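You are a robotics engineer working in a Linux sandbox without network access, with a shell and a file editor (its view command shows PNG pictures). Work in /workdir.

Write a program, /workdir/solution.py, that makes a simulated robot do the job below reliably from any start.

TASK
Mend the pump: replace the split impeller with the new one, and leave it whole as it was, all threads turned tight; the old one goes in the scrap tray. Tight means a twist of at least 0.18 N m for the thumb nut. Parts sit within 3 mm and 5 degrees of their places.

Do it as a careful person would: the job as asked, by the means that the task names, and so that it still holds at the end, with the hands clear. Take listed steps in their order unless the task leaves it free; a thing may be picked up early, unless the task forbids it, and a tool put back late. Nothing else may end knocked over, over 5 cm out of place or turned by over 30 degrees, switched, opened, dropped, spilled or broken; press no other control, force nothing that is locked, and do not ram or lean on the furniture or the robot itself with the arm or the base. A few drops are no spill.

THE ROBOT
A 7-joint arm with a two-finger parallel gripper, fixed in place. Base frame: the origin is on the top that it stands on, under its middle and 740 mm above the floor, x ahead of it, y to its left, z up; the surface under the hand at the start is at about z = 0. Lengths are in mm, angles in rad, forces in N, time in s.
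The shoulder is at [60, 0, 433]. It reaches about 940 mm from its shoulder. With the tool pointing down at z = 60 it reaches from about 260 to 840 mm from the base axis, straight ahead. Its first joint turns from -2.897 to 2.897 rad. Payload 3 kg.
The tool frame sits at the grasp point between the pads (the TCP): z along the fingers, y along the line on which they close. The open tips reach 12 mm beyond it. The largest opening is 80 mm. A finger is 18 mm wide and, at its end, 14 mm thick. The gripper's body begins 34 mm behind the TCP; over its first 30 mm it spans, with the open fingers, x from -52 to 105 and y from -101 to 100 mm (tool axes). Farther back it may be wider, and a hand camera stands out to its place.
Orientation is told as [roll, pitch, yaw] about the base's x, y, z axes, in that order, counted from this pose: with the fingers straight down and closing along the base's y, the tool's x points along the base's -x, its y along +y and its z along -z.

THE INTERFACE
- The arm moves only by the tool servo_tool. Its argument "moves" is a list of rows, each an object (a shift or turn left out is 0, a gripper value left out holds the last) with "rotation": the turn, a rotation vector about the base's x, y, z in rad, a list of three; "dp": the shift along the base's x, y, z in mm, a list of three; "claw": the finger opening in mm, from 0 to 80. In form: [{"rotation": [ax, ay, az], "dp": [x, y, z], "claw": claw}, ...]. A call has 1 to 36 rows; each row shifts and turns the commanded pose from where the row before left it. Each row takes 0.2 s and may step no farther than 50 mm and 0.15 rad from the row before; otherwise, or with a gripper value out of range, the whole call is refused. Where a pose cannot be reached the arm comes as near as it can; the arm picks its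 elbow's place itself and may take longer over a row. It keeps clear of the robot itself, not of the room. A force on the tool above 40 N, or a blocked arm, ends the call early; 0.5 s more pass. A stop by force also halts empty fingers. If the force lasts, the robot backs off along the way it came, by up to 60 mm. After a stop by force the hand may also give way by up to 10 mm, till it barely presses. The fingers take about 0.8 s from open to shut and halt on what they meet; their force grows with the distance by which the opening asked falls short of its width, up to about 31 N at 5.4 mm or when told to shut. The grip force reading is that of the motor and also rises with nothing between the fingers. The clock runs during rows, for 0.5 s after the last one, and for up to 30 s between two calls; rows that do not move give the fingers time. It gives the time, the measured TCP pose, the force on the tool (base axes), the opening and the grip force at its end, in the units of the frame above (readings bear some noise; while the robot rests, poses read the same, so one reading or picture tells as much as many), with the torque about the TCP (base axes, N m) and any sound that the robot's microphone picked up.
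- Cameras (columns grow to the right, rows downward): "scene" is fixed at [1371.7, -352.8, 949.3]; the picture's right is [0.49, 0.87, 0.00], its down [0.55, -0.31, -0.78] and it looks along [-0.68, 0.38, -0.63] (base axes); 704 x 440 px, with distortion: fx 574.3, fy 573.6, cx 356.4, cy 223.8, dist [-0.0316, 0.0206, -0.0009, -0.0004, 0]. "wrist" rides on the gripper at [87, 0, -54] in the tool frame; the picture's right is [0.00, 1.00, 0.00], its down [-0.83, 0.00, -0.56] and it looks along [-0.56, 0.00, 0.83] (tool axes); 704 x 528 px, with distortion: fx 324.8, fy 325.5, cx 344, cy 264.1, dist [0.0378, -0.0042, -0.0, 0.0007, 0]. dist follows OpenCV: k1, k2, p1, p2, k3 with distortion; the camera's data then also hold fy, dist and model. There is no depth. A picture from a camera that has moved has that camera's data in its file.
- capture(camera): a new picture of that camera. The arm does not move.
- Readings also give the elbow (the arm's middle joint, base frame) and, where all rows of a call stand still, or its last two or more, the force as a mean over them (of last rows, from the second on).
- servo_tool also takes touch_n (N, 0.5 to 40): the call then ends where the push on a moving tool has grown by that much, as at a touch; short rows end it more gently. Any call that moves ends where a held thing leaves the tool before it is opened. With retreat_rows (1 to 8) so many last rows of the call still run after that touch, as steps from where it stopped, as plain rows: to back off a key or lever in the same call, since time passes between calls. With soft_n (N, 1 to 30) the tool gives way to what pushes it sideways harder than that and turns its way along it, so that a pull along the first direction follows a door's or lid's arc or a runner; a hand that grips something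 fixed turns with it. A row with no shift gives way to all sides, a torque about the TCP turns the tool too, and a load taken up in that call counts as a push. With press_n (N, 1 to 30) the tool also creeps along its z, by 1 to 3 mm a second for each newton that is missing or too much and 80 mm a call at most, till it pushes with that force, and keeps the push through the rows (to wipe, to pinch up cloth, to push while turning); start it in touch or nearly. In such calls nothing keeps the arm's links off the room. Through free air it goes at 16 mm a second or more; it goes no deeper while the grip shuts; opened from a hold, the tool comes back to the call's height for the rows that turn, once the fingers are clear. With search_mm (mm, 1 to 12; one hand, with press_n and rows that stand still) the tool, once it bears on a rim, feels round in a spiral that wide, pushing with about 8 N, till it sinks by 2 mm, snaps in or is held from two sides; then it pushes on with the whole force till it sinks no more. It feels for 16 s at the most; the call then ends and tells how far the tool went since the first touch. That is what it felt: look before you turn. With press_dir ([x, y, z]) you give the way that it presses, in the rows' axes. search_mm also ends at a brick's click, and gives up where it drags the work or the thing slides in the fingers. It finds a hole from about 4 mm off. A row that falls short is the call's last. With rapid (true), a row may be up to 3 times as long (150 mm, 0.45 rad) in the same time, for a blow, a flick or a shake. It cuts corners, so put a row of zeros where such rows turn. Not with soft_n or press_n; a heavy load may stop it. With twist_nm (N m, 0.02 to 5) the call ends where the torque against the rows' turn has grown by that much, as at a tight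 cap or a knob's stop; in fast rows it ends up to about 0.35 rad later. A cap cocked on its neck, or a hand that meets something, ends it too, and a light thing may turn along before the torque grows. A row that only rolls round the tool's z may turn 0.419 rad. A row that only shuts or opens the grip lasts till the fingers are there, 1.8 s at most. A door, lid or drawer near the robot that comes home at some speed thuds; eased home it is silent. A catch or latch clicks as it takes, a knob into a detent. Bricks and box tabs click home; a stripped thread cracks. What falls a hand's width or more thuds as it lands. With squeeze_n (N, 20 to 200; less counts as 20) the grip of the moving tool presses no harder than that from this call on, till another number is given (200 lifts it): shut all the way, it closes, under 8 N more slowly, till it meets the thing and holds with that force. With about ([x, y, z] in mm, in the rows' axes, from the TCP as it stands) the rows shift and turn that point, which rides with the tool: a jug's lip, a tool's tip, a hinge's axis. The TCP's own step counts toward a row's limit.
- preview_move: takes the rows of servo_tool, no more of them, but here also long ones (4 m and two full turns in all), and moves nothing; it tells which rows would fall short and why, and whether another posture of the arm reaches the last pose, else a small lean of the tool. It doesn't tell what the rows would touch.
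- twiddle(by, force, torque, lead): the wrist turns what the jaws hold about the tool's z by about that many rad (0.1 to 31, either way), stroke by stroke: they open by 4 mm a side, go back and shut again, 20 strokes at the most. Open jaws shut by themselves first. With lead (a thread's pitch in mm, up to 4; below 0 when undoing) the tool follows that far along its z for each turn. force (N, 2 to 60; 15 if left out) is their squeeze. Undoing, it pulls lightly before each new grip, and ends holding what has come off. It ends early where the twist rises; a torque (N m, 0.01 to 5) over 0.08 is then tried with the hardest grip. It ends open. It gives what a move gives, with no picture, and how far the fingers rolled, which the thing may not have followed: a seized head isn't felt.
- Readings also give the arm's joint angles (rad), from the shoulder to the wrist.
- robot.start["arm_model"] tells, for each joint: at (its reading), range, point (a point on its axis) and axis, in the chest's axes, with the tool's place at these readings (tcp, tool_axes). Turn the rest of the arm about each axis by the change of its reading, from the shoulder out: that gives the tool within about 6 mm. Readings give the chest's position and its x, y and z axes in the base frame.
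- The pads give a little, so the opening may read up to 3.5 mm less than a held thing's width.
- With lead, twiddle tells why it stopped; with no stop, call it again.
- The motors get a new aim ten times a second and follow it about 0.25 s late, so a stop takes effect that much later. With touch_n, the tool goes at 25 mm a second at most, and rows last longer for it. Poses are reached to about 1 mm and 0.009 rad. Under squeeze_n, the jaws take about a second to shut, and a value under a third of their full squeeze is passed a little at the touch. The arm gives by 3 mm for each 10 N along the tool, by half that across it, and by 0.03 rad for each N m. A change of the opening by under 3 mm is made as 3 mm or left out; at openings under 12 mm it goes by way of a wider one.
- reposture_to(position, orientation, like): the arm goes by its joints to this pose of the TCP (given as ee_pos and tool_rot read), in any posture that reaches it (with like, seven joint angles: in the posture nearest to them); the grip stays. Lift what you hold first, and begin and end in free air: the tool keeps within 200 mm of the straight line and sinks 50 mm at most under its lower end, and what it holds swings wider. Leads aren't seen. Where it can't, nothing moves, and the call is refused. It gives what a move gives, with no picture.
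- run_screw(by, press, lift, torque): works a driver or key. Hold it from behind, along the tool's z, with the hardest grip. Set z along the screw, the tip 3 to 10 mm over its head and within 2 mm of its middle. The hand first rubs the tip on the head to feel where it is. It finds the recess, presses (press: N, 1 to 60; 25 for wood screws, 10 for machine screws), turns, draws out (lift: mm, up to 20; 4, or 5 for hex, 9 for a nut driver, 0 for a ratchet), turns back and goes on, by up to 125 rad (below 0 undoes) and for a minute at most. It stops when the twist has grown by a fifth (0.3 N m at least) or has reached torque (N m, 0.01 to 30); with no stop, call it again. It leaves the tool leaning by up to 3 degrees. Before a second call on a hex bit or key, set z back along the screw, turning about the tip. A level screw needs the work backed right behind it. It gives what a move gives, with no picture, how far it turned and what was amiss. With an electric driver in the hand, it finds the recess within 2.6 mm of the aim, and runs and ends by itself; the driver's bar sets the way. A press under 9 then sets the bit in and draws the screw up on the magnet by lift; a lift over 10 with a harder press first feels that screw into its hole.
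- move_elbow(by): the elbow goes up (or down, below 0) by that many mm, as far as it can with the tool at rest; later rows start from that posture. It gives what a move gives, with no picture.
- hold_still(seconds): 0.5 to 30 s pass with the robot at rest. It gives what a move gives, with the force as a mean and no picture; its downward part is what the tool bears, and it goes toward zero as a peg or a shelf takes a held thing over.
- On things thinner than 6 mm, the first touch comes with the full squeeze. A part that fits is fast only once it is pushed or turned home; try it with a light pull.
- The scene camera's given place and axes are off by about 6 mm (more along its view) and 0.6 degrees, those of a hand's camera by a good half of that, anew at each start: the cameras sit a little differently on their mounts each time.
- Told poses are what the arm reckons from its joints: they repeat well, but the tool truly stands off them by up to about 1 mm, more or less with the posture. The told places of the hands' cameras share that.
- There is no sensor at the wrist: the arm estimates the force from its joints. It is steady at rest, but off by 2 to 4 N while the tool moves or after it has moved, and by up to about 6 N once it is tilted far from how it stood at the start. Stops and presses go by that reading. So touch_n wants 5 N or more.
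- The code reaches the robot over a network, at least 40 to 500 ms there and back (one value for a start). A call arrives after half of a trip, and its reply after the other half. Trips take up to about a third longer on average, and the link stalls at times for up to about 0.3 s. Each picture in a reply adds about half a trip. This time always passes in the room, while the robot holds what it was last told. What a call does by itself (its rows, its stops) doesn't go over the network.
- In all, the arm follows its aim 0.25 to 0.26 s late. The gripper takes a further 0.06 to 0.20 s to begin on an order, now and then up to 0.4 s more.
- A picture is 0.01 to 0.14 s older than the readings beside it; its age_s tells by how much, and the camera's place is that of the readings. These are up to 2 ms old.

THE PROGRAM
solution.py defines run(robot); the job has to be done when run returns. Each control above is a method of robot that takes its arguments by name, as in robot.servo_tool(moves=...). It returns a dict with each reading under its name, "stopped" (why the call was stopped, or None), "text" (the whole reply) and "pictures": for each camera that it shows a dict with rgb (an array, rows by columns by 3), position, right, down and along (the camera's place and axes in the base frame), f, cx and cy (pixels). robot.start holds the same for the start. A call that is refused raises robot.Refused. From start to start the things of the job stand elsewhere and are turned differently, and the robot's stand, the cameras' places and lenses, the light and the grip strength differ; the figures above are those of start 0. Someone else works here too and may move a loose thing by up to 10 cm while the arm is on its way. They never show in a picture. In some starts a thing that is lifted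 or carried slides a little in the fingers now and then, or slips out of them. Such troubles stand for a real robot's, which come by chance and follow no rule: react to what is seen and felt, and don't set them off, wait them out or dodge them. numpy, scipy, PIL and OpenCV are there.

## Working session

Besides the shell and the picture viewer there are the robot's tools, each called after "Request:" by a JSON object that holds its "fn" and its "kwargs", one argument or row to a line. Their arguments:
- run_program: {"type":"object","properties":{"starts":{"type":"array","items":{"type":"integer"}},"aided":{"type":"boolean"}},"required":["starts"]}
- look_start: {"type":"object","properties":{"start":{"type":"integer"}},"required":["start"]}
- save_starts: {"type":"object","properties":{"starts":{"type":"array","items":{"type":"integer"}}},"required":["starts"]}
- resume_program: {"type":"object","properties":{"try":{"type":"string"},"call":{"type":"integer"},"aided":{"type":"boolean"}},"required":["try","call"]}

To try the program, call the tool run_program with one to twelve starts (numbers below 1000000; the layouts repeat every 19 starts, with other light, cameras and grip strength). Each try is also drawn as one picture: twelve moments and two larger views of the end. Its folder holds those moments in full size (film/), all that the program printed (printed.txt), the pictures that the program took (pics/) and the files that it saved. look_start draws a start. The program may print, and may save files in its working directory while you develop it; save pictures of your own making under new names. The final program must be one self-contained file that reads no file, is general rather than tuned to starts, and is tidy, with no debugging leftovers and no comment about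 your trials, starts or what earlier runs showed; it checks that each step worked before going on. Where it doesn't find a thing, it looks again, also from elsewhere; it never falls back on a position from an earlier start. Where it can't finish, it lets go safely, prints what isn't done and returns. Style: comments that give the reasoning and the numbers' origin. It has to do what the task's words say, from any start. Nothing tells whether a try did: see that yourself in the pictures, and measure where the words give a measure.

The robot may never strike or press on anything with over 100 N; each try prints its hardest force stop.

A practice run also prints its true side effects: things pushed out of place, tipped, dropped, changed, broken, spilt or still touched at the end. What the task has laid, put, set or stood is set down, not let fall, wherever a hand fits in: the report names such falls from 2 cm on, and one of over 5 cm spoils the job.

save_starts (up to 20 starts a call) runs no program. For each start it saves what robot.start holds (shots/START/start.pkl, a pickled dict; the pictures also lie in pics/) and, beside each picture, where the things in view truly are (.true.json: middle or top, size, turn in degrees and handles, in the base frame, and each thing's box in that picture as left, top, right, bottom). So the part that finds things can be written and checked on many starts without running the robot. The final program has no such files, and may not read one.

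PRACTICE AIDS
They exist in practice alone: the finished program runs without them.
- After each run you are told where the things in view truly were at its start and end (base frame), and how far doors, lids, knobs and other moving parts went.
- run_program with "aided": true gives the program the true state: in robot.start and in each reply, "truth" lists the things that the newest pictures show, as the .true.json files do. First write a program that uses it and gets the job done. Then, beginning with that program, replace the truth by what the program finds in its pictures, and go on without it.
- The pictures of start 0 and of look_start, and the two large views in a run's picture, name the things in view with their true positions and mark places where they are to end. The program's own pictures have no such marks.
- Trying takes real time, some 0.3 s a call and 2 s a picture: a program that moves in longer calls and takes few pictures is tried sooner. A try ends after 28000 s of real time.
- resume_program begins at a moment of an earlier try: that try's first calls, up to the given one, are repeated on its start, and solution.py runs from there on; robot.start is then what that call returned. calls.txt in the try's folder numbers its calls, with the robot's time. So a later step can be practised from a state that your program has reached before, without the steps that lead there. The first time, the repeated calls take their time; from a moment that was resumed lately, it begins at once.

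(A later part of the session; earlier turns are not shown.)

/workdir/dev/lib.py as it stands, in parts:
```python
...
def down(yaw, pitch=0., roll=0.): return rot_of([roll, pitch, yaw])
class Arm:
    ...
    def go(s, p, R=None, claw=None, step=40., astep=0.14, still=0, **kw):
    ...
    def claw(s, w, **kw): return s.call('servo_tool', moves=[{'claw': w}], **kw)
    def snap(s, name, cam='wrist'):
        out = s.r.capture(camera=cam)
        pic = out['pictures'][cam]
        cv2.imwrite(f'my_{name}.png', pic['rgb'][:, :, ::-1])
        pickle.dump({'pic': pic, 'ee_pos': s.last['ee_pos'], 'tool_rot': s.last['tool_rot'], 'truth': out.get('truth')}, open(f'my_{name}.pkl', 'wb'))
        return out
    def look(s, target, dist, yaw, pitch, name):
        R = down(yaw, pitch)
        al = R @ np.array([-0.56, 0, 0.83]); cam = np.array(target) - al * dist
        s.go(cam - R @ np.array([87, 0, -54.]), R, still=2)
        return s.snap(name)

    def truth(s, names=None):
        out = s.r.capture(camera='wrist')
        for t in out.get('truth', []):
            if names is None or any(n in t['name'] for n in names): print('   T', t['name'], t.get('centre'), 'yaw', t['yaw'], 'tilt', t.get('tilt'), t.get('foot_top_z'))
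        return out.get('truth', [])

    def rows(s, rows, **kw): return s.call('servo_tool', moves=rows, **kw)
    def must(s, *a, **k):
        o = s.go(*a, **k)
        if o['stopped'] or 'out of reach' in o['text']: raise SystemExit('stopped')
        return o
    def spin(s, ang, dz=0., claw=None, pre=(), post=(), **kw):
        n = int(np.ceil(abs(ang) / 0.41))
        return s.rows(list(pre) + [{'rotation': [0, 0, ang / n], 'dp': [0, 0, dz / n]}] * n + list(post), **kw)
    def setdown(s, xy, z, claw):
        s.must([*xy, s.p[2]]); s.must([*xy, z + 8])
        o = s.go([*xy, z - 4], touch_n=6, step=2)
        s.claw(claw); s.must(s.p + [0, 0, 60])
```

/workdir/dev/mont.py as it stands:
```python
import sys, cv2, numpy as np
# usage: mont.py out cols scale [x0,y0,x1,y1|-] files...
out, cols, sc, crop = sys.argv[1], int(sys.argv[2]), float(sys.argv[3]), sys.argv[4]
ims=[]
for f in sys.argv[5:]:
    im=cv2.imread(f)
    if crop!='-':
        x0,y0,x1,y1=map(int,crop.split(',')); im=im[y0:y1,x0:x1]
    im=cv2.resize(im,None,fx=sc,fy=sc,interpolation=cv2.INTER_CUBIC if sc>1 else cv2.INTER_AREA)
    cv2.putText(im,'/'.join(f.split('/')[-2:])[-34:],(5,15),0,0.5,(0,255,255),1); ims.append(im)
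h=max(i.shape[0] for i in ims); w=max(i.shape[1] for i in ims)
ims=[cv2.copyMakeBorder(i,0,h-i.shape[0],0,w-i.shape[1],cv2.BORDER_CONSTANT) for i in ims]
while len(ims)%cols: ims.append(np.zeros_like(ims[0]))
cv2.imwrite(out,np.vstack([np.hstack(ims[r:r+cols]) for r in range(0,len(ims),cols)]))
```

View /workdir/dev/m.png

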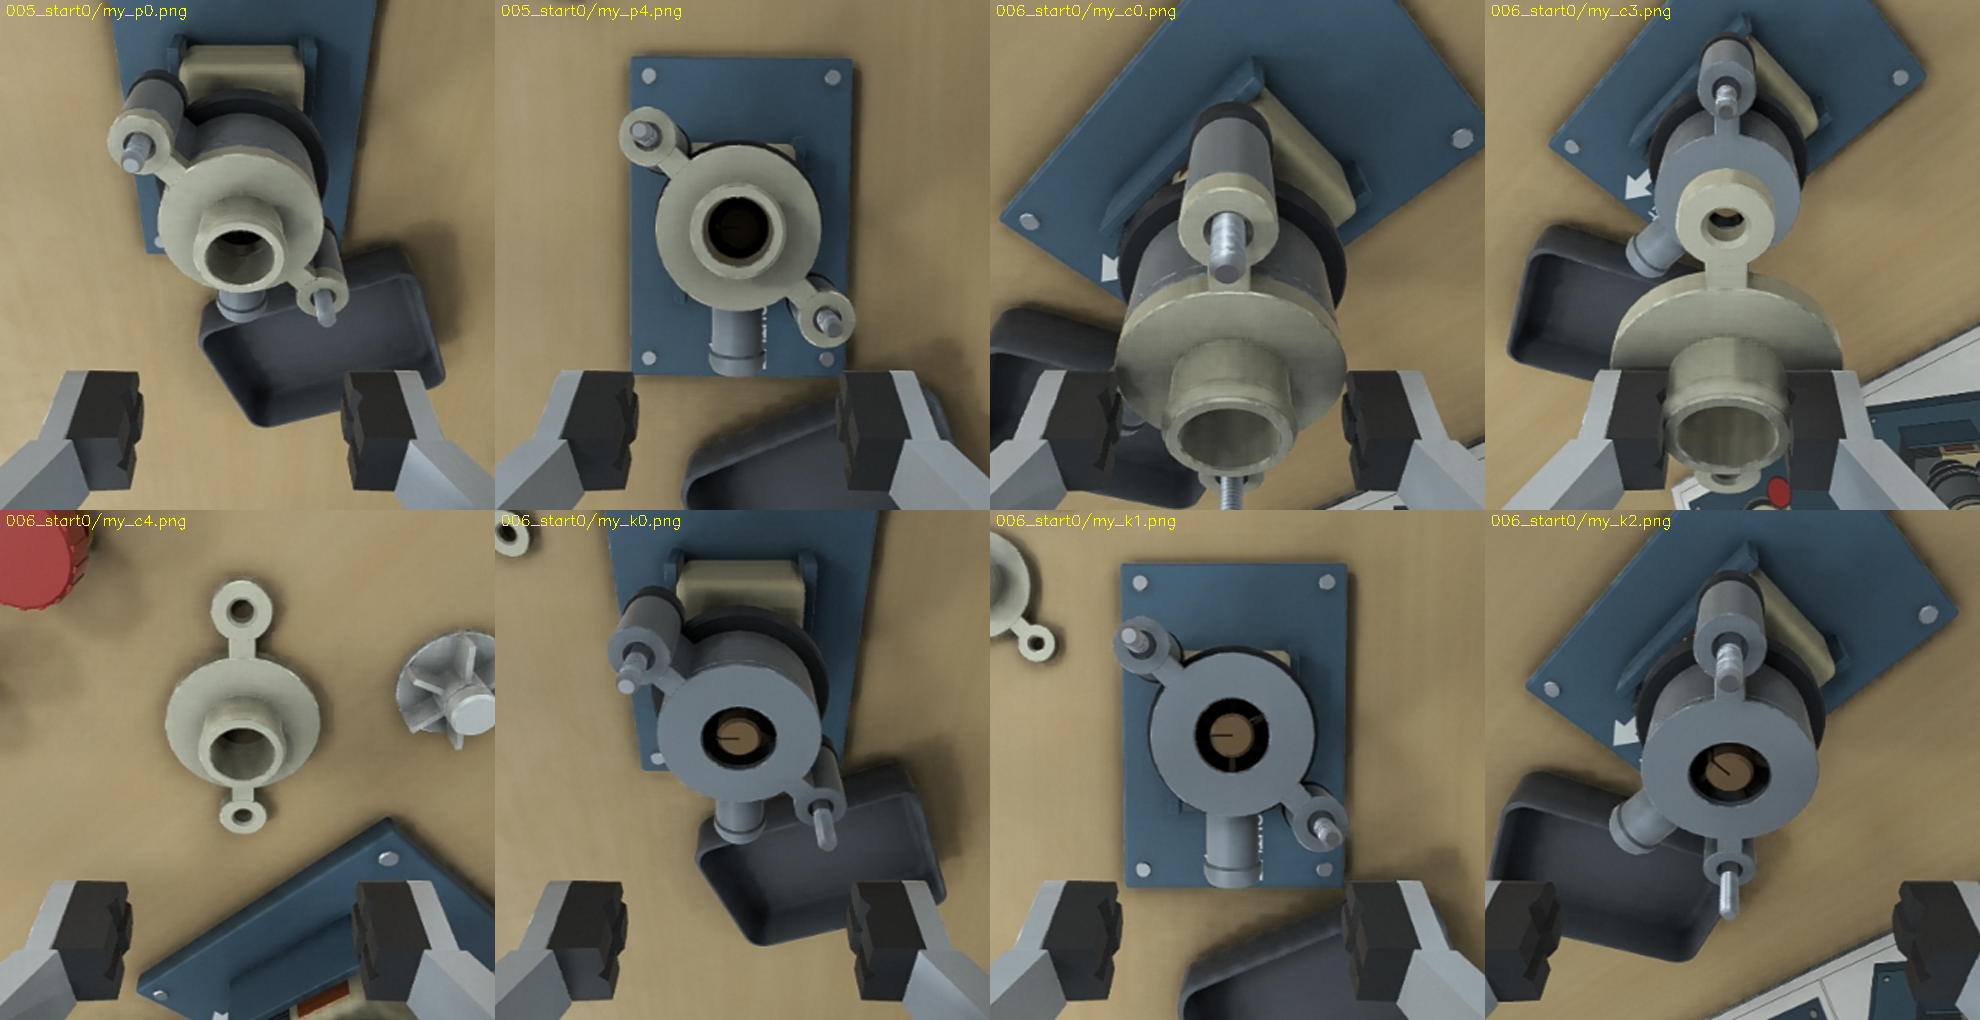

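```bash
cd /workdir; sed -i 's/touch_n=6, step=2/touch_n=10, step=2/' dev/lib.py; tail -n 2 runs/006_start0/calls.txt; cat dev/lib.py > solution.py; cat >> solution.py <<'EOF'
def run(robot):
    a = Arm(robot)
    Y=np.pi/4
    a.must([550,145,92], down(Y), still=2, step=15)
    a.snap('c0')
    a.claw(0); a.snap('c1')
    a.must(a.p+[0,0,55], step=5); a.truth(['chamber']); a.snap('c2')
    a.must(a.p+[0,0,20]); a.snap('c3')
    a.setdown([600, -10], 22, 70); a.truth(['chamber']); a.snap('c4')
    a.must([600,-10,200])
    a.look([550, 145, 85], 150, 0, 0, 'k0')
    a.look([550, 145, 85], 150, 0, 0.55, 'k1')
    a.must([550,145,200], down(Y), claw=35)
    a.must([550,145,99], down(Y), still=2); a.snap('k2')
    a.claw(0); a.snap('k3')
    for i in range(5):
        a.go(a.p+[0,0,2], step=1, still=2); a.truth(['split'])
    a.go(a.p+[0,0,15], step=3); a.truth(['split']); a.snap('k4')
    a.go(a.p+[0,0,40], step=10); a.snap('k5')
EOF
```

```text
204 274.9 s servo_tool
205 275.0 s capture
```

Request:
{"fn": "resume_program", "kwargs": {
  "try": "006_start0",
  "call": 205,
  "aided": true
}}

```text
start 0: the program ran to its end; ended at 312 s after 41 calls; force stops 0; side effects: drain worn is still touched; picture: runs/007_start0/film.png
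truly, at the start (base frame, mm): new impeller middle [421.0, 57.0, 11.0], turned 112.0 degrees; pump chamber middle [557.0, 145.0, 83.0], turned 0.0 degrees; inlet cover middle [550.0, 145.0, 106.0], turned 0.0 degrees; thumb nut middle [578.0, 173.0, 118.0], turned 0.0 degrees; thumb nut middle [522.0, 117.0, 118.0], turned 0.0 degrees; scrap tray top [694.0, 194.0, 4.0], turned 112.0 degrees; green cotton reel middle [370.0, -185.0, 28.0], turned -3.0 degrees; purple cotton reel middle [730.0, -105.0, 28.0], turned -1.0 degrees
truly, at the end (base frame, mm): new impeller middle [421.0, 57.0, 11.0], turned 112.0 degrees; pump chamber middle [607.0, -10.0, 13.0], turned 0.0 degrees; inlet cover middle [479.0, 20.0, 11.0], turned 0.0 degrees; thumb nut middle [532.0, -60.0, 16.0], turned 118.0 degrees; thumb nut middle [470.0, -60.0, 16.0], turned 117.0 degrees; split impeller middle [550.0, 145.0, 149.0], turned 0.0 degrees; scrap tray top [694.0, 194.0, 4.0], turned 112.0 degrees; scrap tray middle [694.0, 194.0, 15.0], turned 112.0 degrees; pump leaflet middle [636.0, 464.0, 133.0], turned -2.0 degrees; purple cotton reel middle [730.0, -105.0, 28.0], turned -1.0 degrees; green cotton reel middle [370.0, -185.0, 28.0], turned -3.0 degrees
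: [0.002, 0.548, 0.0] ; F: [-1.9, -0.2, 0.0] ; mean force: [-2.03, -0.29, -0.6] ; moment: [0.05, -0.22, 0.16] ; w: 70.1 ; gf: 0.1
>> servo_tool {} 7 | time: 298.5 ; ee_pos: [549.6, 145.0, 200.1] ; tool_rot: [-0.002, -0.002, 0.786] ; F: [0.0, -0.4, 0.3] ; moment: [0.08, 0.05, -0.05] ; w: 35.0 ; gf: 0.0
>> servo_tool {} 5 | time: 300.1 ; ee_pos: [550.2, 144.7, 98.4] ; tool_rot: [0.0, 0.0, 0.784] ; F: [-0.9, -1.0, 0.4] ; mean force: [-0.39, -1.07, -0.13] ; moment: [0.24, -0.02, 0.2] ; w: 35.0 ; gf: 0.0
>> servo_tool {} 1 | time: 301.4 ; ee_pos: [550.2, 144.7, 98.4] ; tool_rot: [0.0, 0.0, 0.784] ; F: [-0.8, -1.0, 0.6] ; mean force: [-0.81, -1.01, 0.39] ; moment: [0.24, -0.01, 0.21] ; w: 13.0 ; gf: 31.4
>> servo_tool {} 4 | time: 302.9 ; ee_pos: [550.1, 144.7, 100.3] ; tool_rot: [-0.002, 0.0, 0.784] ; F: [-0.9, -0.6, 0.0] ; mean force: [-0.77, -0.69, 0.01] ; moment: [0.03, -0.1, 0.17] ; w: 13.0 ; gf: 31.0
   T split impeller [550.0, 145.0, 86.0] yaw 0.0 tilt 0 [75.0, 97.0]
>> servo_tool {} 4 | time: 304.4 ; ee_pos: [550.4, 144.7, 102.7] ; tool_rot: [-0.002, 0.0, 0.784] ; F: [-0.9, -0.4, -0.6] ; mean force: [-0.99, -0.48, -0.52] ; moment: [0.11, -0.11, -0.09] ; w: 13.0 ; gf: 30.7
   T split impeller [550.0, 145.0, 88.0] yaw 0.0 tilt 0 [77.0, 99.0]
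>> servo_tool {} 4 | time: 305.9 ; ee_pos: [550.4, 144.9, 104.6] ; tool_rot: [0.0, 0.0, 0.784] ; F: [-0.9, -0.6, -0.8] ; mean force: [-1.09, -0.92, -0.69] ; moment: [0.08, 0.03, 0.14] ; w: 13.0 ; gf: 31.1
   T split impeller [550.0, 145.0, 90.0] yaw 0.0 tilt 0 [79.0, 101.0]
>> servo_tool {} 4 | time: 307.4 ; ee_pos: [550.6, 145.2, 106.5] ; tool_rot: [0.0, 0.0, 0.784] ; F: [-1.0, -0.8, -1.1] ; mean force: [-0.93, -0.82, -1.06] ; moment: [0.09, -0.02, -0.01] ; w: 13.0 ; gf: 30.9
   T split impeller [550.0, 145.0, 92.0] yaw 0.0 tilt 0 [81.0, 103.0]
>> servo_tool {} 4 | time: 308.9 ; ee_pos: [550.4, 145.3, 108.2] ; tool_rot: [0.0, 0.0, 0.784] ; F: [-0.1, -0.5, -0.7] ; mean force: [-0.1, -0.56, -0.75] ; moment: [0.11, -0.04, -0.02] ; w: 13.0 ; gf: 31.2
   T split impeller [550.0, 145.0, 94.0] yaw 0.0 tilt 0 [83.0, 105.0]
>> servo_tool {} 5 | time: 310.6 ; ee_pos: [549.7, 145.1, 123.9] ; tool_rot: [0.0, 0.0, 0.784] ; F: [-1.7, 0.4, -0.1] ; moment: [0.02, -0.1, -0.14] ; w: 13.0 ; gf: 31.3
   T split impeller [550.0, 145.0, 110.0] yaw 0.0 tilt 0 [99.0, 121.0]
>> servo_tool {} 4 | time: 312.3 ; ee_pos: [549.9, 144.7, 163.6] ; tool_rot: [0.0, 0.0, 0.784] ; F: [-0.6, 0.4, -1.2] ; moment: [0.27, -0.03, -0.01] ; w: 13.0 ; gf: 30.9
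```

```bash
cd /workdir; R=runs/007_start0; head -n 14 $R/printed.txt | sed -e 's/>> servo_tool//; s/mean force[^;]*;//; s/ee_pos: //; s/tool_rot: //' | cut -c1-200; python3 dev/mont.py dev/m.png 4 1.5 180,110,510,450 $R/my_c1.png $R/my_c3.png $R/my_c4.png $R/my_k0.png $R/my_k1.png $R/my_k2.png $R/my_k4.png $R/my_k5.png
```

```text
 {} 6 | time: 277.7 ; [550.5, 145.1, 91.9] ; [-0.002, 0.0, 0.786] ; F: [0.4, 0.2, 0.7] ;  moment: [0.15, 0.08, 0.02] ; w: 74.6 ; gf: 0.0
 {} 1 | time: 279.5 ; [550.5, 145.1, 92.0] ; [-0.002, 0.0, 0.786] ; F: [0.4, 0.3, 0.5] ;  moment: [0.13, 0.09, 0.01] ; w: 49.9 ; gf: 30.4
 {} 11 | time: 282.4 ; [550.5, 144.8, 147.3] ; [-0.002, 0.0, 0.786] ; F: [-0.9, -0.8, -1.1] ; moment: [0.14, 0.0, -0.08] ; w: 49.9 ; gf: 31.1
   T pump chamber [557.0, 144.0, 138.0] yaw 0.0 tilt 0 [125.0, 151.0]
 {} 1 | time: 283.5 ; [549.9, 145.1, 166.4] ; [-0.002, 0.0, 0.786] ; F: [-0.2, 1.3, -0.9] ; moment: [0.08, -0.1, 0.1] ; w: 49.9 ; gf: 30.9
 {} 5 | time: 285.2 ; [600.1, -9.8, 166.5] ; [-0.002, 0.0, 0.786] ; F: [-0.2, -0.7, 0.9] ; moment: [0.09, 0.04, 0.11] ; w: 49.9 ; gf: 30.8
 {} 4 | time: 286.6 ; [600.6, -10.0, 31.0] ; [-0.003, 0.0, 0.786] ; F: [-0.8, -0.7, -0.1] ; moment: [0.07, -0.14, -0.11] ; w: 49.9 ; gf: 31.0
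 {'touch_n': 10} 7 | time: 288.7 ; [600.6, -9.7, 21.8] ; [-0.002, 0.0, 0.786] ; F: [-0.9, -0.2, 0.9] ; moment: [0.03, -0.01, 0.17] ; w: 49.9 ; gf: 31.1 ; stopped in row 7: the force on the tool change
 {} 1 | time: 289.7 ; [600.6, -9.7, 21.7] ; [-0.002, 0.0, 0.786] ; F: [-0.9, -0.1, 1.0] ;  moment: [-0.01, 0.01, 0.17] ; w: 70.1 ; gf: 0.1
 {} 2 | time: 290.6 ; [600.0, -9.7, 81.9] ; [-0.003, 0.0, 0.786] ; F: [-0.9, -0.4, 0.0] ; moment: [0.35, 0.06, 0.04] ; w: 70.1 ; gf: 0.0
   T pump chamber [607.0, -10.0, 13.0] yaw 0.0 tilt 0 [0.0, 26.0]
 {} 3 | time: 292.1 ; [600.3, -10.1, 199.4] ; [-0.002, 0.0, 0.786] ; F: [-0.4, -0.3, 1.3] ; moment: [0.25, -0.03, 0.09] ; w: 70.1 ; gf: 0.0
 {} 8 | time: 294.3 ; [552.3, 145.3, 156.0] ; [0.0, 0.005, -0.002] ; F: [0.6, -0.4, -1.1] ;  moment: [0.17, 0.01, -0.01] ; w: 70.1 ; gf: 0.0
 {} 6 | time: 296.2 ; [590.2, 144.3, 144.0] ; [0.002, 0.548, 0.0] ; F: [-1.9, -0.2, 0.0] ;  moment: [0.05, -0.22, 0.16] ; w: 70.1 ; gf: 0.1
```

View /workdir/dev/m.png

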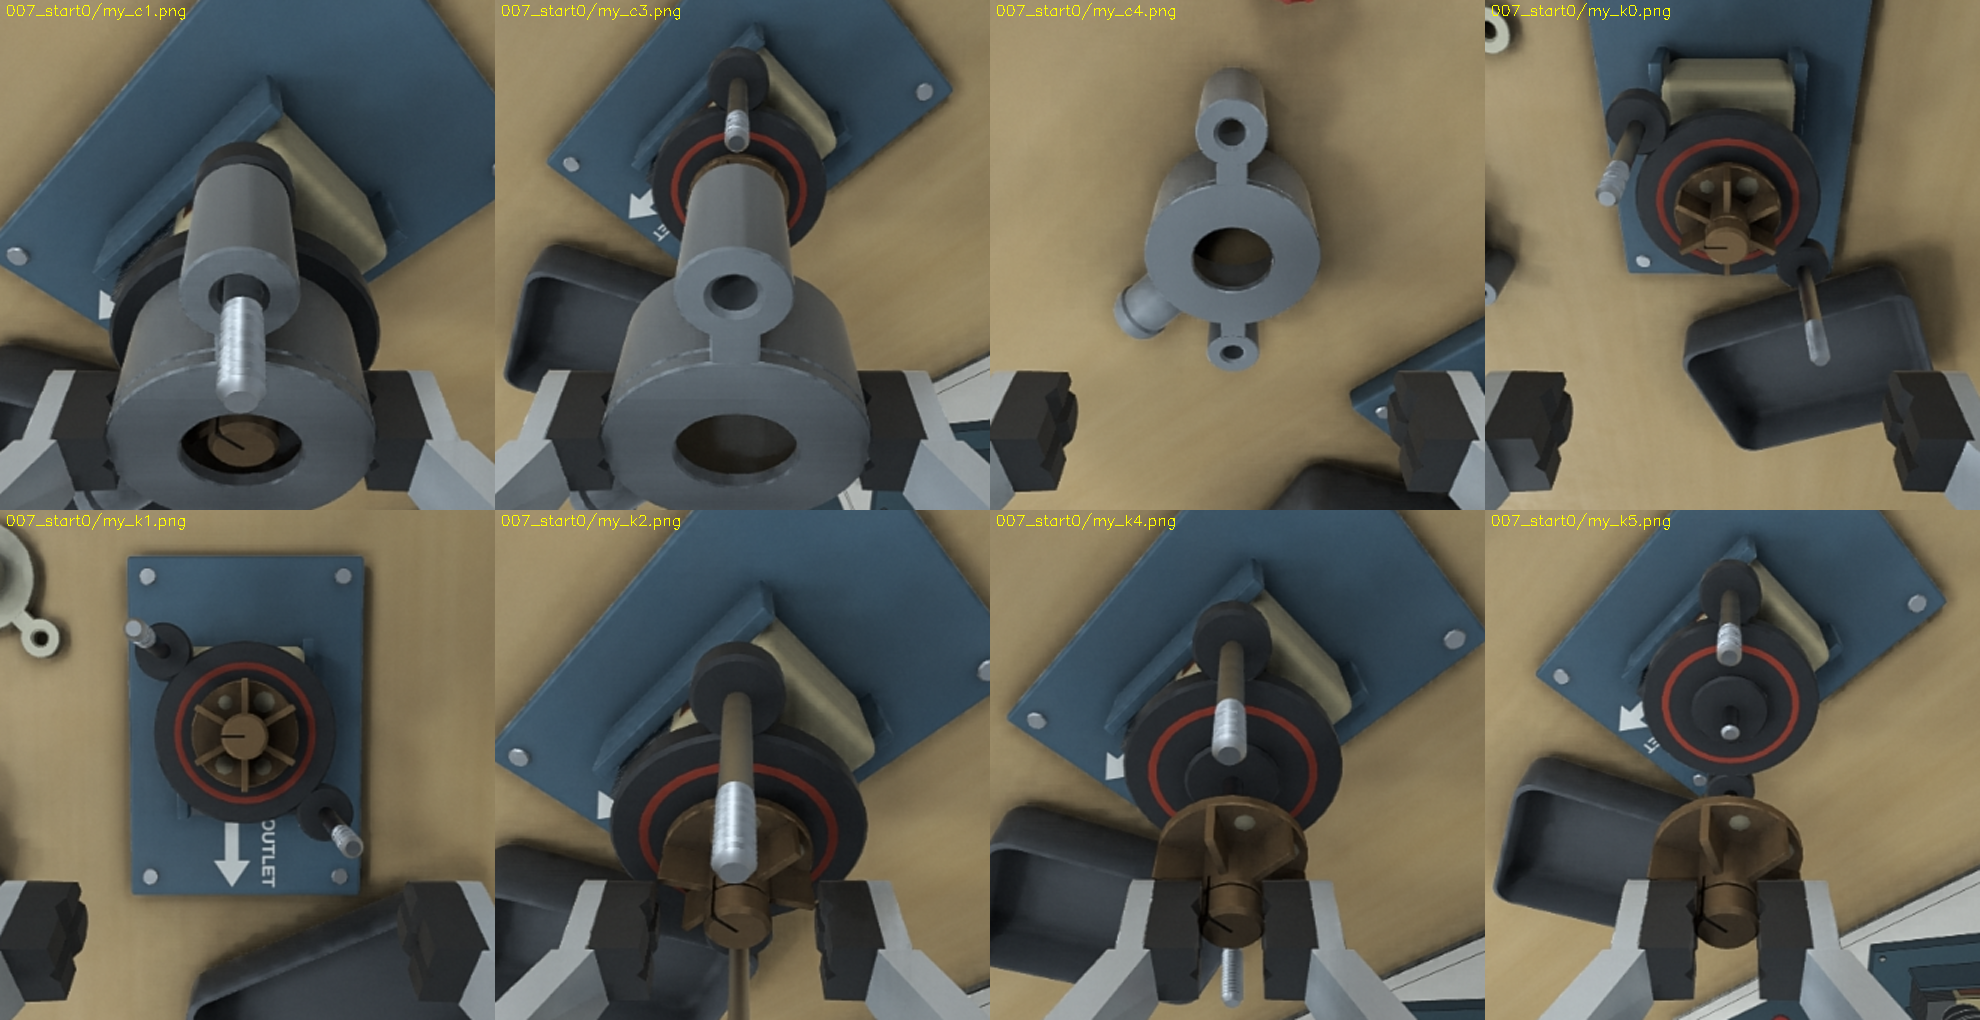

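```bash
cd /workdir; tail -n 1 runs/007_start0/calls.txt; cat dev/lib.py > solution.py; cat >> solution.py <<'EOF'
def run(robot):
    a = Arm(robot)
    Y=np.pi/4
    a.must([550,145,165], down(0))
    a.setdown([700, 196], 29, 30); a.truth(['split']); a.snap('t0')
    a.must([700,196,200], claw=60)
    a.look([550, 145, 80], 135, 0, 0, 's0')
    a.look([550, 145, 80], 100, 0, 0.5, 's1')
    a.must([550,145,165], down(-1.2))
    a.look([550, 145, 80], 135, -1.2, 0, 's2')
    a.must([550,145,165], down(0))
    a.must([421,57,165], down(0.3), claw=35)
    a.must([421,57,60], down(0.3)); a.snap('i0')
    a.must([421,57,25], down(0.3), still=2, step=10); a.snap('i1')
    a.claw(0); a.snap('i2')
    a.must([421,57,165]); a.truth(['new'])
    a.must([550,145,165], down(0.3+np.radians(8))); a.snap('i3')
    a.must([550,145,118], still=2); a.truth(['new']); a.snap('i4')
    for i in range(11):
        o = a.rows([{'dp':[0,0,-1]}]*2+[{'dp':[0,0,0]}]*2); 
        if o['contact_force'][2]>12: break
    a.truth(['new']); a.snap('i5')
    a.rows([{'dp':[0,0,0]}]*10, press_n=20); a.truth(['new'])
    for i in range(6):
        o = a.rows([{'dp':[0,0,1]}]*2+[{'dp':[0,0,0]}]*2); 
    a.truth(['new'])
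EOF
```

```text
246 312.4 s capture
```

Request:
{"fn": "resume_program", "kwargs": {
  "try": "007_start0",
  "call": 246,
  "aided": true
}}

```text
start 0: the program ran to its end; ended at 370 s after 53 calls; force stops 0; side effects: drain impeller is still touched; picture: runs/008_start0/film.png
truly, at the start (base frame, mm): new impeller middle [421.0, 57.0, 11.0], turned 112.0 degrees; pump chamber middle [557.0, 145.0, 83.0], turned 0.0 degrees; inlet cover middle [550.0, 145.0, 106.0], turned 0.0 degrees; thumb nut middle [578.0, 173.0, 118.0], turned 0.0 degrees; thumb nut middle [522.0, 117.0, 118.0], turned 0.0 degrees; scrap tray top [694.0, 194.0, 4.0], turned 112.0 degrees; green cotton reel middle [370.0, -185.0, 28.0], turned -3.0 degrees; purple cotton reel middle [730.0, -105.0, 28.0], turned -1.0 degrees
truly, at the end (base frame, mm): new impeller middle [550.0, 145.0, 89.0], turned 124.0 degrees; pump chamber middle [607.0, -10.0, 13.0], turned 0.0 degrees; inlet cover middle [479.0, 20.0, 11.0], turned 0.0 degrees; thumb nut middle [532.0, -60.0, 16.0], turned 118.0 degrees; thumb nut middle [470.0, -60.0, 16.0], turned 117.0 degrees; split impeller middle [700.0, 197.0, 15.0], turned -45.0 degrees; scrap tray top [694.0, 194.0, 4.0], turned 112.0 degrees; scrap tray middle [694.0, 194.0, 15.0], turned 112.0 degrees; purple cotton reel middle [730.0, -105.0, 28.0], turned -1.0 degrees; pump leaflet middle [636.0, 464.0, 133.0], turned -2.0 degrees; green cotton reel middle [370.0, -185.0, 28.0], turned -3.0 degrees
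ervo_tool {} 4 | time: 354.9 ; ee_pos: [549.7, 144.3, 102.3] ; tool_rot: [-0.003, 0.002, 0.438] ; F: [-0.7, -0.8, 0.5] ; mean force: [-0.53, -0.8, 0.59] ; moment: [0.22, 0.0, 0.21] ; w: 13.2 ; gf: 31.4
>> servo_tool {} 4 | time: 356.2 ; ee_pos: [549.8, 144.3, 101.0] ; tool_rot: [-0.003, 0.002, 0.438] ; F: [-0.8, -0.6, 0.8] ; mean force: [-0.85, -0.31, 0.81] ; moment: [0.18, 0.0, 0.02] ; w: 13.2 ; gf: 30.5
>> servo_tool {} 4 | time: 357.6 ; ee_pos: [549.8, 144.9, 98.4] ; tool_rot: [-0.003, 0.002, 0.438] ; F: [-1.2, -0.8, 1.5] ; mean force: [-1.43, -0.93, 1.54] ; moment: [0.18, -0.14, -0.03] ; w: 13.2 ; gf: 30.6
>> servo_tool {} 4 | time: 359.0 ; ee_pos: [549.9, 144.8, 98.1] ; tool_rot: [-0.002, 0.0, 0.438] ; F: [-3.3, -1.3, 7.4] ; mean force: [-3.38, -1.31, 7.23] ; moment: [0.22, -0.16, -0.07] ; w: 13.2 ; gf: 31.2
   T new impeller [550.0, 145.0, 84.0] yaw 124.0 tilt 0 [73.0, 95.0]
>> servo_tool {'press_n': 20} 10 | time: 361.9 ; ee_pos: [549.9, 144.7, 97.9] ; tool_rot: [-0.003, 0.0, 0.438] ; F: [-8.3, -2.9, 20.5] ; mean force: [-7.92, -2.83, 19.41] ; moment: [0.2, -0.13, -0.09] ; w: 13.2 ; gf: 31.1
   T new impeller [550.0, 145.0, 84.0] yaw 124.0 tilt 0 [73.0, 95.0]
>> servo_tool {} 4 | time: 363.4 ; ee_pos: [549.9, 144.7, 97.9] ; tool_rot: [-0.003, 0.0, 0.438] ; F: [-6.2, -2.5, 16.0] ; mean force: [-5.97, -2.5, 16.0] ; moment: [0.16, -0.08, -0.1] ; w: 13.2 ; gf: 31.0
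>> servo_tool {} 4 | time: 364.8 ; ee_pos: [549.9, 144.7, 97.9] ; tool_rot: [-0.003, 0.0, 0.438] ; F: [-4.9, -2.1, 11.2] ; mean force: [-4.96, -2.16, 11.22] ; moment: [0.14, -0.09, -0.09] ; w: 13.2 ; gf: 31.1
>> servo_tool {} 4 | time: 366.1 ; ee_pos: [549.9, 144.7, 97.9] ; tool_rot: [-0.003, 0.0, 0.438] ; F: [-2.9, -1.3, 6.1] ; mean force: [-2.98, -1.45, 5.97] ; moment: [0.13, -0.12, -0.09] ; w: 13.2 ; gf: 30.7
>> servo_tool {} 4 | time: 367.5 ; ee_pos: [550.0, 145.0, 99.3] ; tool_rot: [-0.003, 0.002, 0.438] ; F: [-1.7, -0.7, 1.6] ; mean force: [-1.6, -0.74, 1.6] ; moment: [0.28, -0.14, -0.13] ; w: 13.2 ; gf: 30.5
>> servo_tool {} 4 | time: 368.9 ; ee_pos: [550.0, 144.9, 101.3] ; tool_rot: [-0.003, 0.002, 0.438] ; F: [-1.4, -0.7, 1.1] ; mean force: [-1.34, -0.73, 1.15] ; moment: [0.36, 0.02, 0.04] ; w: 13.2 ; gf: 31.0
>> servo_tool {} 4 | time: 370.3 ; ee_pos: [549.9, 144.9, 103.3] ; tool_rot: [-0.003, 0.002, 0.438] ; F: [-2.1, -1.4, 0.8] ; mean force: [-1.93, -1.39, 0.82] ; moment: [0.25, -0.3, 0.21] ; w: 13.2 ; gf: 31.4
   T new impeller [550.0, 145.0, 89.0] yaw 124.0 tilt 0 [78.0, 100.0]
```

```bash
cd /workdir; R=runs/008_start0; cat > dev/short.sh <<'EOF'
sed -e 's/>> servo_tool//; s/mean force[^;]*;//; s/ee_pos: //; s/tool_rot: //; s/the commanded pose now.*//' "$@" | cut -c1-220
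EOF
sh dev/short.sh $R/printed.txt | sed -n '19,32p'; python3 dev/mont.py dev/m.png 4 1.5 180,110,510,450 $R/my_t0.png $R/my_s0.png $R/my_s1.png $R/my_s2.png $R/my_i0.png $R/my_i1.png $R/my_i3.png $R/my_i4.png
```

```text
   T new impeller [421.0, 57.0, 151.0] yaw 116.0 tilt 0 [140.0, 162.0]
 {} 4 | time: 341.9 ; [550.1, 145.3, 164.2] ; [-0.003, 0.002, 0.44] ; F: [-0.7, 1.2, 0.2] ; moment: [0.06, -0.06, 0.08] ; w: 13.2 ; gf: 30.8
 {} 4 | time: 343.4 ; [549.5, 144.7, 118.6] ; [-0.003, 0.002, 0.438] ; F: [-1.9, -1.4, 1.0] ;  moment: [0.39, -0.17, -0.01] ; w: 13.2 ; gf: 31.1
   T new impeller [550.0, 145.0, 104.0] yaw 124.0 tilt 1 [93.0, 116.0]
 {} 4 | time: 345.1 ; [549.8, 144.7, 116.1] ; [-0.003, 0.002, 0.438] ; F: [-2.0, -1.1, 1.2] ;  moment: [0.1, -0.06, 0.15] ; w: 13.2 ; gf: 31.2
 {} 4 | time: 346.5 ; [550.0, 144.8, 114.5] ; [-0.003, 0.002, 0.438] ; F: [-1.6, -1.2, 1.5] ;  moment: [0.31, -0.03, 0.04] ; w: 13.2 ; gf: 31.3
 {} 4 | time: 347.9 ; [549.8, 144.5, 112.2] ; [-0.003, 0.002, 0.438] ; F: [-0.5, -1.3, 1.8] ;  moment: [0.19, 0.1, -0.11] ; w: 13.2 ; gf: 31.4
 {} 4 | time: 349.2 ; [550.1, 144.6, 110.7] ; [-0.003, 0.002, 0.438] ; F: [-0.5, -0.8, 1.6] ;  moment: [0.37, 0.13, 0.14] ; w: 13.2 ; gf: 30.7
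 {} 4 | time: 350.6 ; [549.9, 144.6, 108.6] ; [-0.003, 0.002, 0.438] ; F: [0.1, -0.4, 1.3] ;  moment: [0.41, 0.02, -0.13] ; w: 13.2 ; gf: 30.9
 {} 4 | time: 352.0 ; [549.7, 144.6, 106.2] ; [-0.003, 0.002, 0.438] ; F: [-0.6, -0.6, 1.1] ;  moment: [0.28, 0.0, -0.06] ; w: 13.2 ; gf: 30.6
 {} 4 | time: 353.5 ; [549.7, 144.5, 104.6] ; [-0.003, 0.002, 0.438] ; F: [0.0, -0.9, 1.0] ;  moment: [0.16, -0.05, 0.08] ; w: 13.2 ; gf: 30.9
 {} 4 | time: 354.9 ; [549.7, 144.3, 102.3] ; [-0.003, 0.002, 0.438] ; F: [-0.7, -0.8, 0.5] ;  moment: [0.22, 0.0, 0.21] ; w: 13.2 ; gf: 31.4
 {} 4 | time: 356.2 ; [549.8, 144.3, 101.0] ; [-0.003, 0.002, 0.438] ; F: [-0.8, -0.6, 0.8] ;  moment: [0.18, 0.0, 0.02] ; w: 13.2 ; gf: 30.5
 {} 4 | time: 357.6 ; [549.8, 144.9, 98.4] ; [-0.003, 0.002, 0.438] ; F: [-1.2, -0.8, 1.5] ;  moment: [0.18, -0.14, -0.03] ; w: 13.2 ; gf: 30.6
```

View /workdir/dev/m.png

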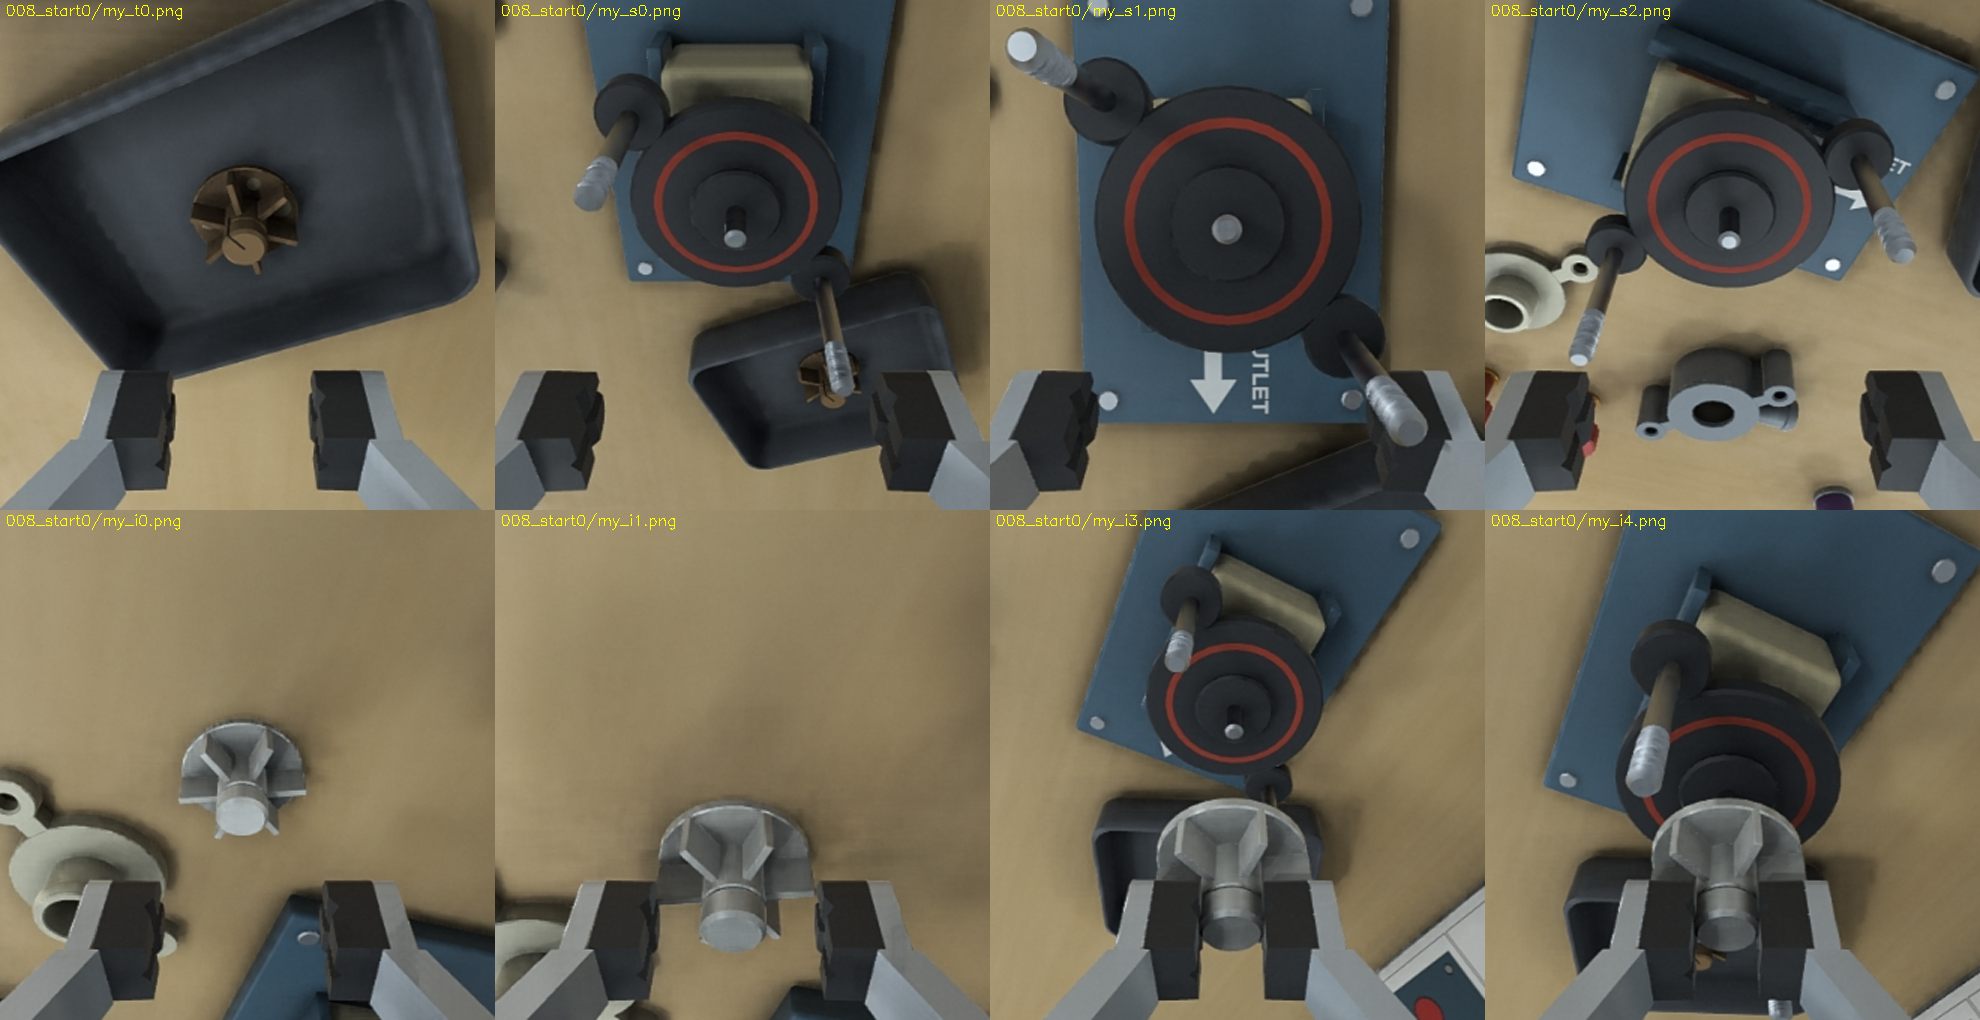

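```bash
cd /workdir; tail -n 1 runs/008_start0/calls.txt; cat dev/lib.py > solution.py; cat >> solution.py <<'EOF'
def run(robot):
    a = Arm(robot)
    Y=np.pi/4
    a.must([550,145,99]); a.claw(30); a.must([550,145,165]); a.must([550,145,165], down(Y), claw=70)
    a.must([600,-10,165]); a.must([600,-10,22], still=2); a.claw(0); a.must([600,-10,165]); a.must([550,145,165]); a.must([550,145,142], still=2)
    a.truth(['chamber']); a.snap('c0')
    a.go([550,145,88], step=3, touch_n=12); a.truth(['chamber'])
    a.claw(70); a.must([550,145,165]); a.truth(['chamber'])
    a.must([479.5,20,165], claw=45); a.must([479.5,20,20], still=2); a.claw(0); a.must([479.5,20,165]); a.must([550,145,165]); a.must([550,145,142], still=2)
    a.truth(['cover']); a.snap('c1')
    a.go([550,145,112], step=3, touch_n=12); a.truth(['cover'])
    a.claw(45); a.must([550,145,185]); a.truth(['cover'])
    N = np.array([550-28.3, 145-28.3])
    a.must([470,-60,185], down(2.3)); a.must([470,-60,29], still=2); a.claw(0); a.must([470,-60,165]); a.must([*N,165]); a.must([*N,150], still=2)
    a.truth(['nut']); a.snap('n0')
    a.go([*N,130], step=2, touch_n=10); a.truth(['nut'])
    for i in range(11):
        if i: a.claw(0, show=False)
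        o = a.spin(-3.0, -3/6.283)
        a.truth(['nut'])
        a.claw(36, show=False)
        a.spin(3.0, show=False)
EOF
```

```text
299 370.4 s capture
```

Request:
{"fn": "resume_program", "kwargs": {
  "try": "008_start0",
  "call": 299,
  "aided": true
}}

```text
start 0: the program ran to its end; ended at 490 s after 94 calls; force stops 0; side effects: none; picture: runs/009_start0/film.png
truly, at the start (base frame, mm): new impeller middle [421.0, 57.0, 11.0], turned 112.0 degrees; pump chamber middle [557.0, 145.0, 83.0], turned 0.0 degrees; inlet cover middle [550.0, 145.0, 106.0], turned 0.0 degrees; thumb nut middle [578.0, 173.0, 118.0], turned 0.0 degrees; thumb nut middle [522.0, 117.0, 118.0], turned 0.0 degrees; scrap tray top [694.0, 194.0, 4.0], turned 112.0 degrees; green cotton reel middle [370.0, -185.0, 28.0], turned -3.0 degrees; purple cotton reel middle [730.0, -105.0, 28.0], turned -1.0 degrees
truly, at the end (base frame, mm): pump chamber middle [557.0, 145.0, 83.0], turned 0.0 degrees; inlet cover middle [550.0, 145.0, 107.0], turned 0.0 degrees; thumb nut middle [532.0, -60.0, 16.0], turned 118.0 degrees; thumb nut middle [522.0, 117.0, 119.0], turned 26.0 degrees; split impeller middle [700.0, 197.0, 15.0], turned -45.0 degrees; scrap tray top [694.0, 194.0, 4.0], turned 112.0 degrees; scrap tray middle [694.0, 194.0, 15.0], turned 112.0 degrees; purple cotton reel middle [730.0, -105.0, 28.0], turned -1.0 degrees; green cotton reel middle [370.0, -185.0, 28.0], turned -3.0 degrees; pump leaflet middle [636.0, 464.0, 133.0], turned -2.0 degrees
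0] yaw -37.0 tilt 0 [107.0, 139.0]
>> servo_tool {} 8 | time: 440.1 ; ee_pos: [521.8, 116.3, 138.4] ; tool_rot: [0.0, 0.002, -0.705] ; F: [-1.5, 1.1, -0.8] ; moment: [0.15, 0.12, -0.1] ; w: 24.7 ; gf: 30.8
   T thumb nut [532.0, -60.0, 16.0] yaw 118.0 tilt 0 [0.0, 32.0]
   T thumb nut [522.0, 117.0, 123.0] yaw 151.0 tilt 0 [107.0, 139.0]
>> servo_tool {} 8 | time: 446.8 ; ee_pos: [521.2, 116.8, 137.5] ; tool_rot: [0.004, 0.002, -0.711] ; F: [-2.4, -0.3, -0.8] ; moment: [0.31, -0.05, -0.13] ; w: 24.7 ; gf: 31.0
   T thumb nut [532.0, -60.0, 16.0] yaw 118.0 tilt 0 [0.0, 32.0]
   T thumb nut [522.0, 117.0, 122.0] yaw -22.0 tilt 0 [106.0, 138.0]
>> servo_tool {} 8 | time: 453.5 ; ee_pos: [521.4, 116.4, 136.9] ; tool_rot: [0.003, -0.002, -0.705] ; F: [-1.3, -0.4, -0.8] ; moment: [0.12, -0.11, -0.03] ; w: 24.7 ; gf: 31.0
   T thumb nut [532.0, -60.0, 16.0] yaw 118.0 tilt 0 [0.0, 32.0]
   T thumb nut [522.0, 117.0, 122.0] yaw 166.0 tilt 0 [106.0, 138.0]
>> servo_tool {} 8 | time: 459.9 ; ee_pos: [521.5, 116.4, 135.8] ; tool_rot: [0.002, 0.0, -0.707] ; F: [-4.4, 1.9, 0.9] ; moment: [0.08, -0.01, -0.02] ; w: 24.7 ; gf: 31.1
   T thumb nut [532.0, -60.0, 16.0] yaw 118.0 tilt 0 [0.0, 32.0]
   T thumb nut [522.0, 117.0, 121.0] yaw -6.0 tilt 0 [105.0, 137.0]
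>> servo_tool {} 8 | time: 466.4 ; ee_pos: [521.1, 116.9, 135.8] ; tool_rot: [0.002, 0.002, -0.702] ; F: [-4.2, -0.4, 2.4] ; moment: [0.36, 0.04, -0.02] ; w: 25.0 ; gf: 30.8
   T thumb nut [532.0, -60.0, 16.0] yaw 118.0 tilt 0 [0.0, 32.0]
   T thumb nut [522.0, 117.0, 121.0] yaw -178.0 tilt 0 [105.0, 137.0]
>> servo_tool {} 8 | time: 473.5 ; ee_pos: [521.5, 116.5, 134.4] ; tool_rot: [0.002, -0.003, -0.703] ; F: [0.6, 0.2, -1.0] ; moment: [0.26, 0.14, 0.05] ; w: 24.7 ; gf: 31.1
   T thumb nut [532.0, -60.0, 16.0] yaw 118.0 tilt 0 [0.0, 32.0]
   T thumb nut [522.0, 117.0, 120.0] yaw 10.0 tilt 0 [104.0, 136.0]
>> servo_tool {} 8 | time: 480.1 ; ee_pos: [521.6, 116.5, 133.7] ; tool_rot: [-0.002, -0.002, -0.705] ; F: [-2.2, -1.2, 1.5] ; moment: [0.25, -0.02, -0.06] ; w: 25.0 ; gf: 31.1
   T thumb nut [532.0, -60.0, 16.0] yaw 118.0 tilt 0 [0.0, 32.0]
   T thumb nut [522.0, 117.0, 120.0] yaw -162.0 tilt 0 [104.0, 136.0]
>> servo_tool {} 8 | time: 486.7 ; ee_pos: [521.4, 116.6, 133.0] ; tool_rot: [0.003, -0.002, -0.709] ; F: [-2.5, 1.0, 2.5] ; moment: [0.02, -0.03, 0.03] ; w: 25.0 ; gf: 31.0
   T thumb nut [532.0, -60.0, 16.0] yaw 118.0 tilt 0 [0.0, 32.0]
   T thumb nut [522.0, 117.0, 119.0] yaw 26.0 tilt 0 [103.0, 135.0]
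```

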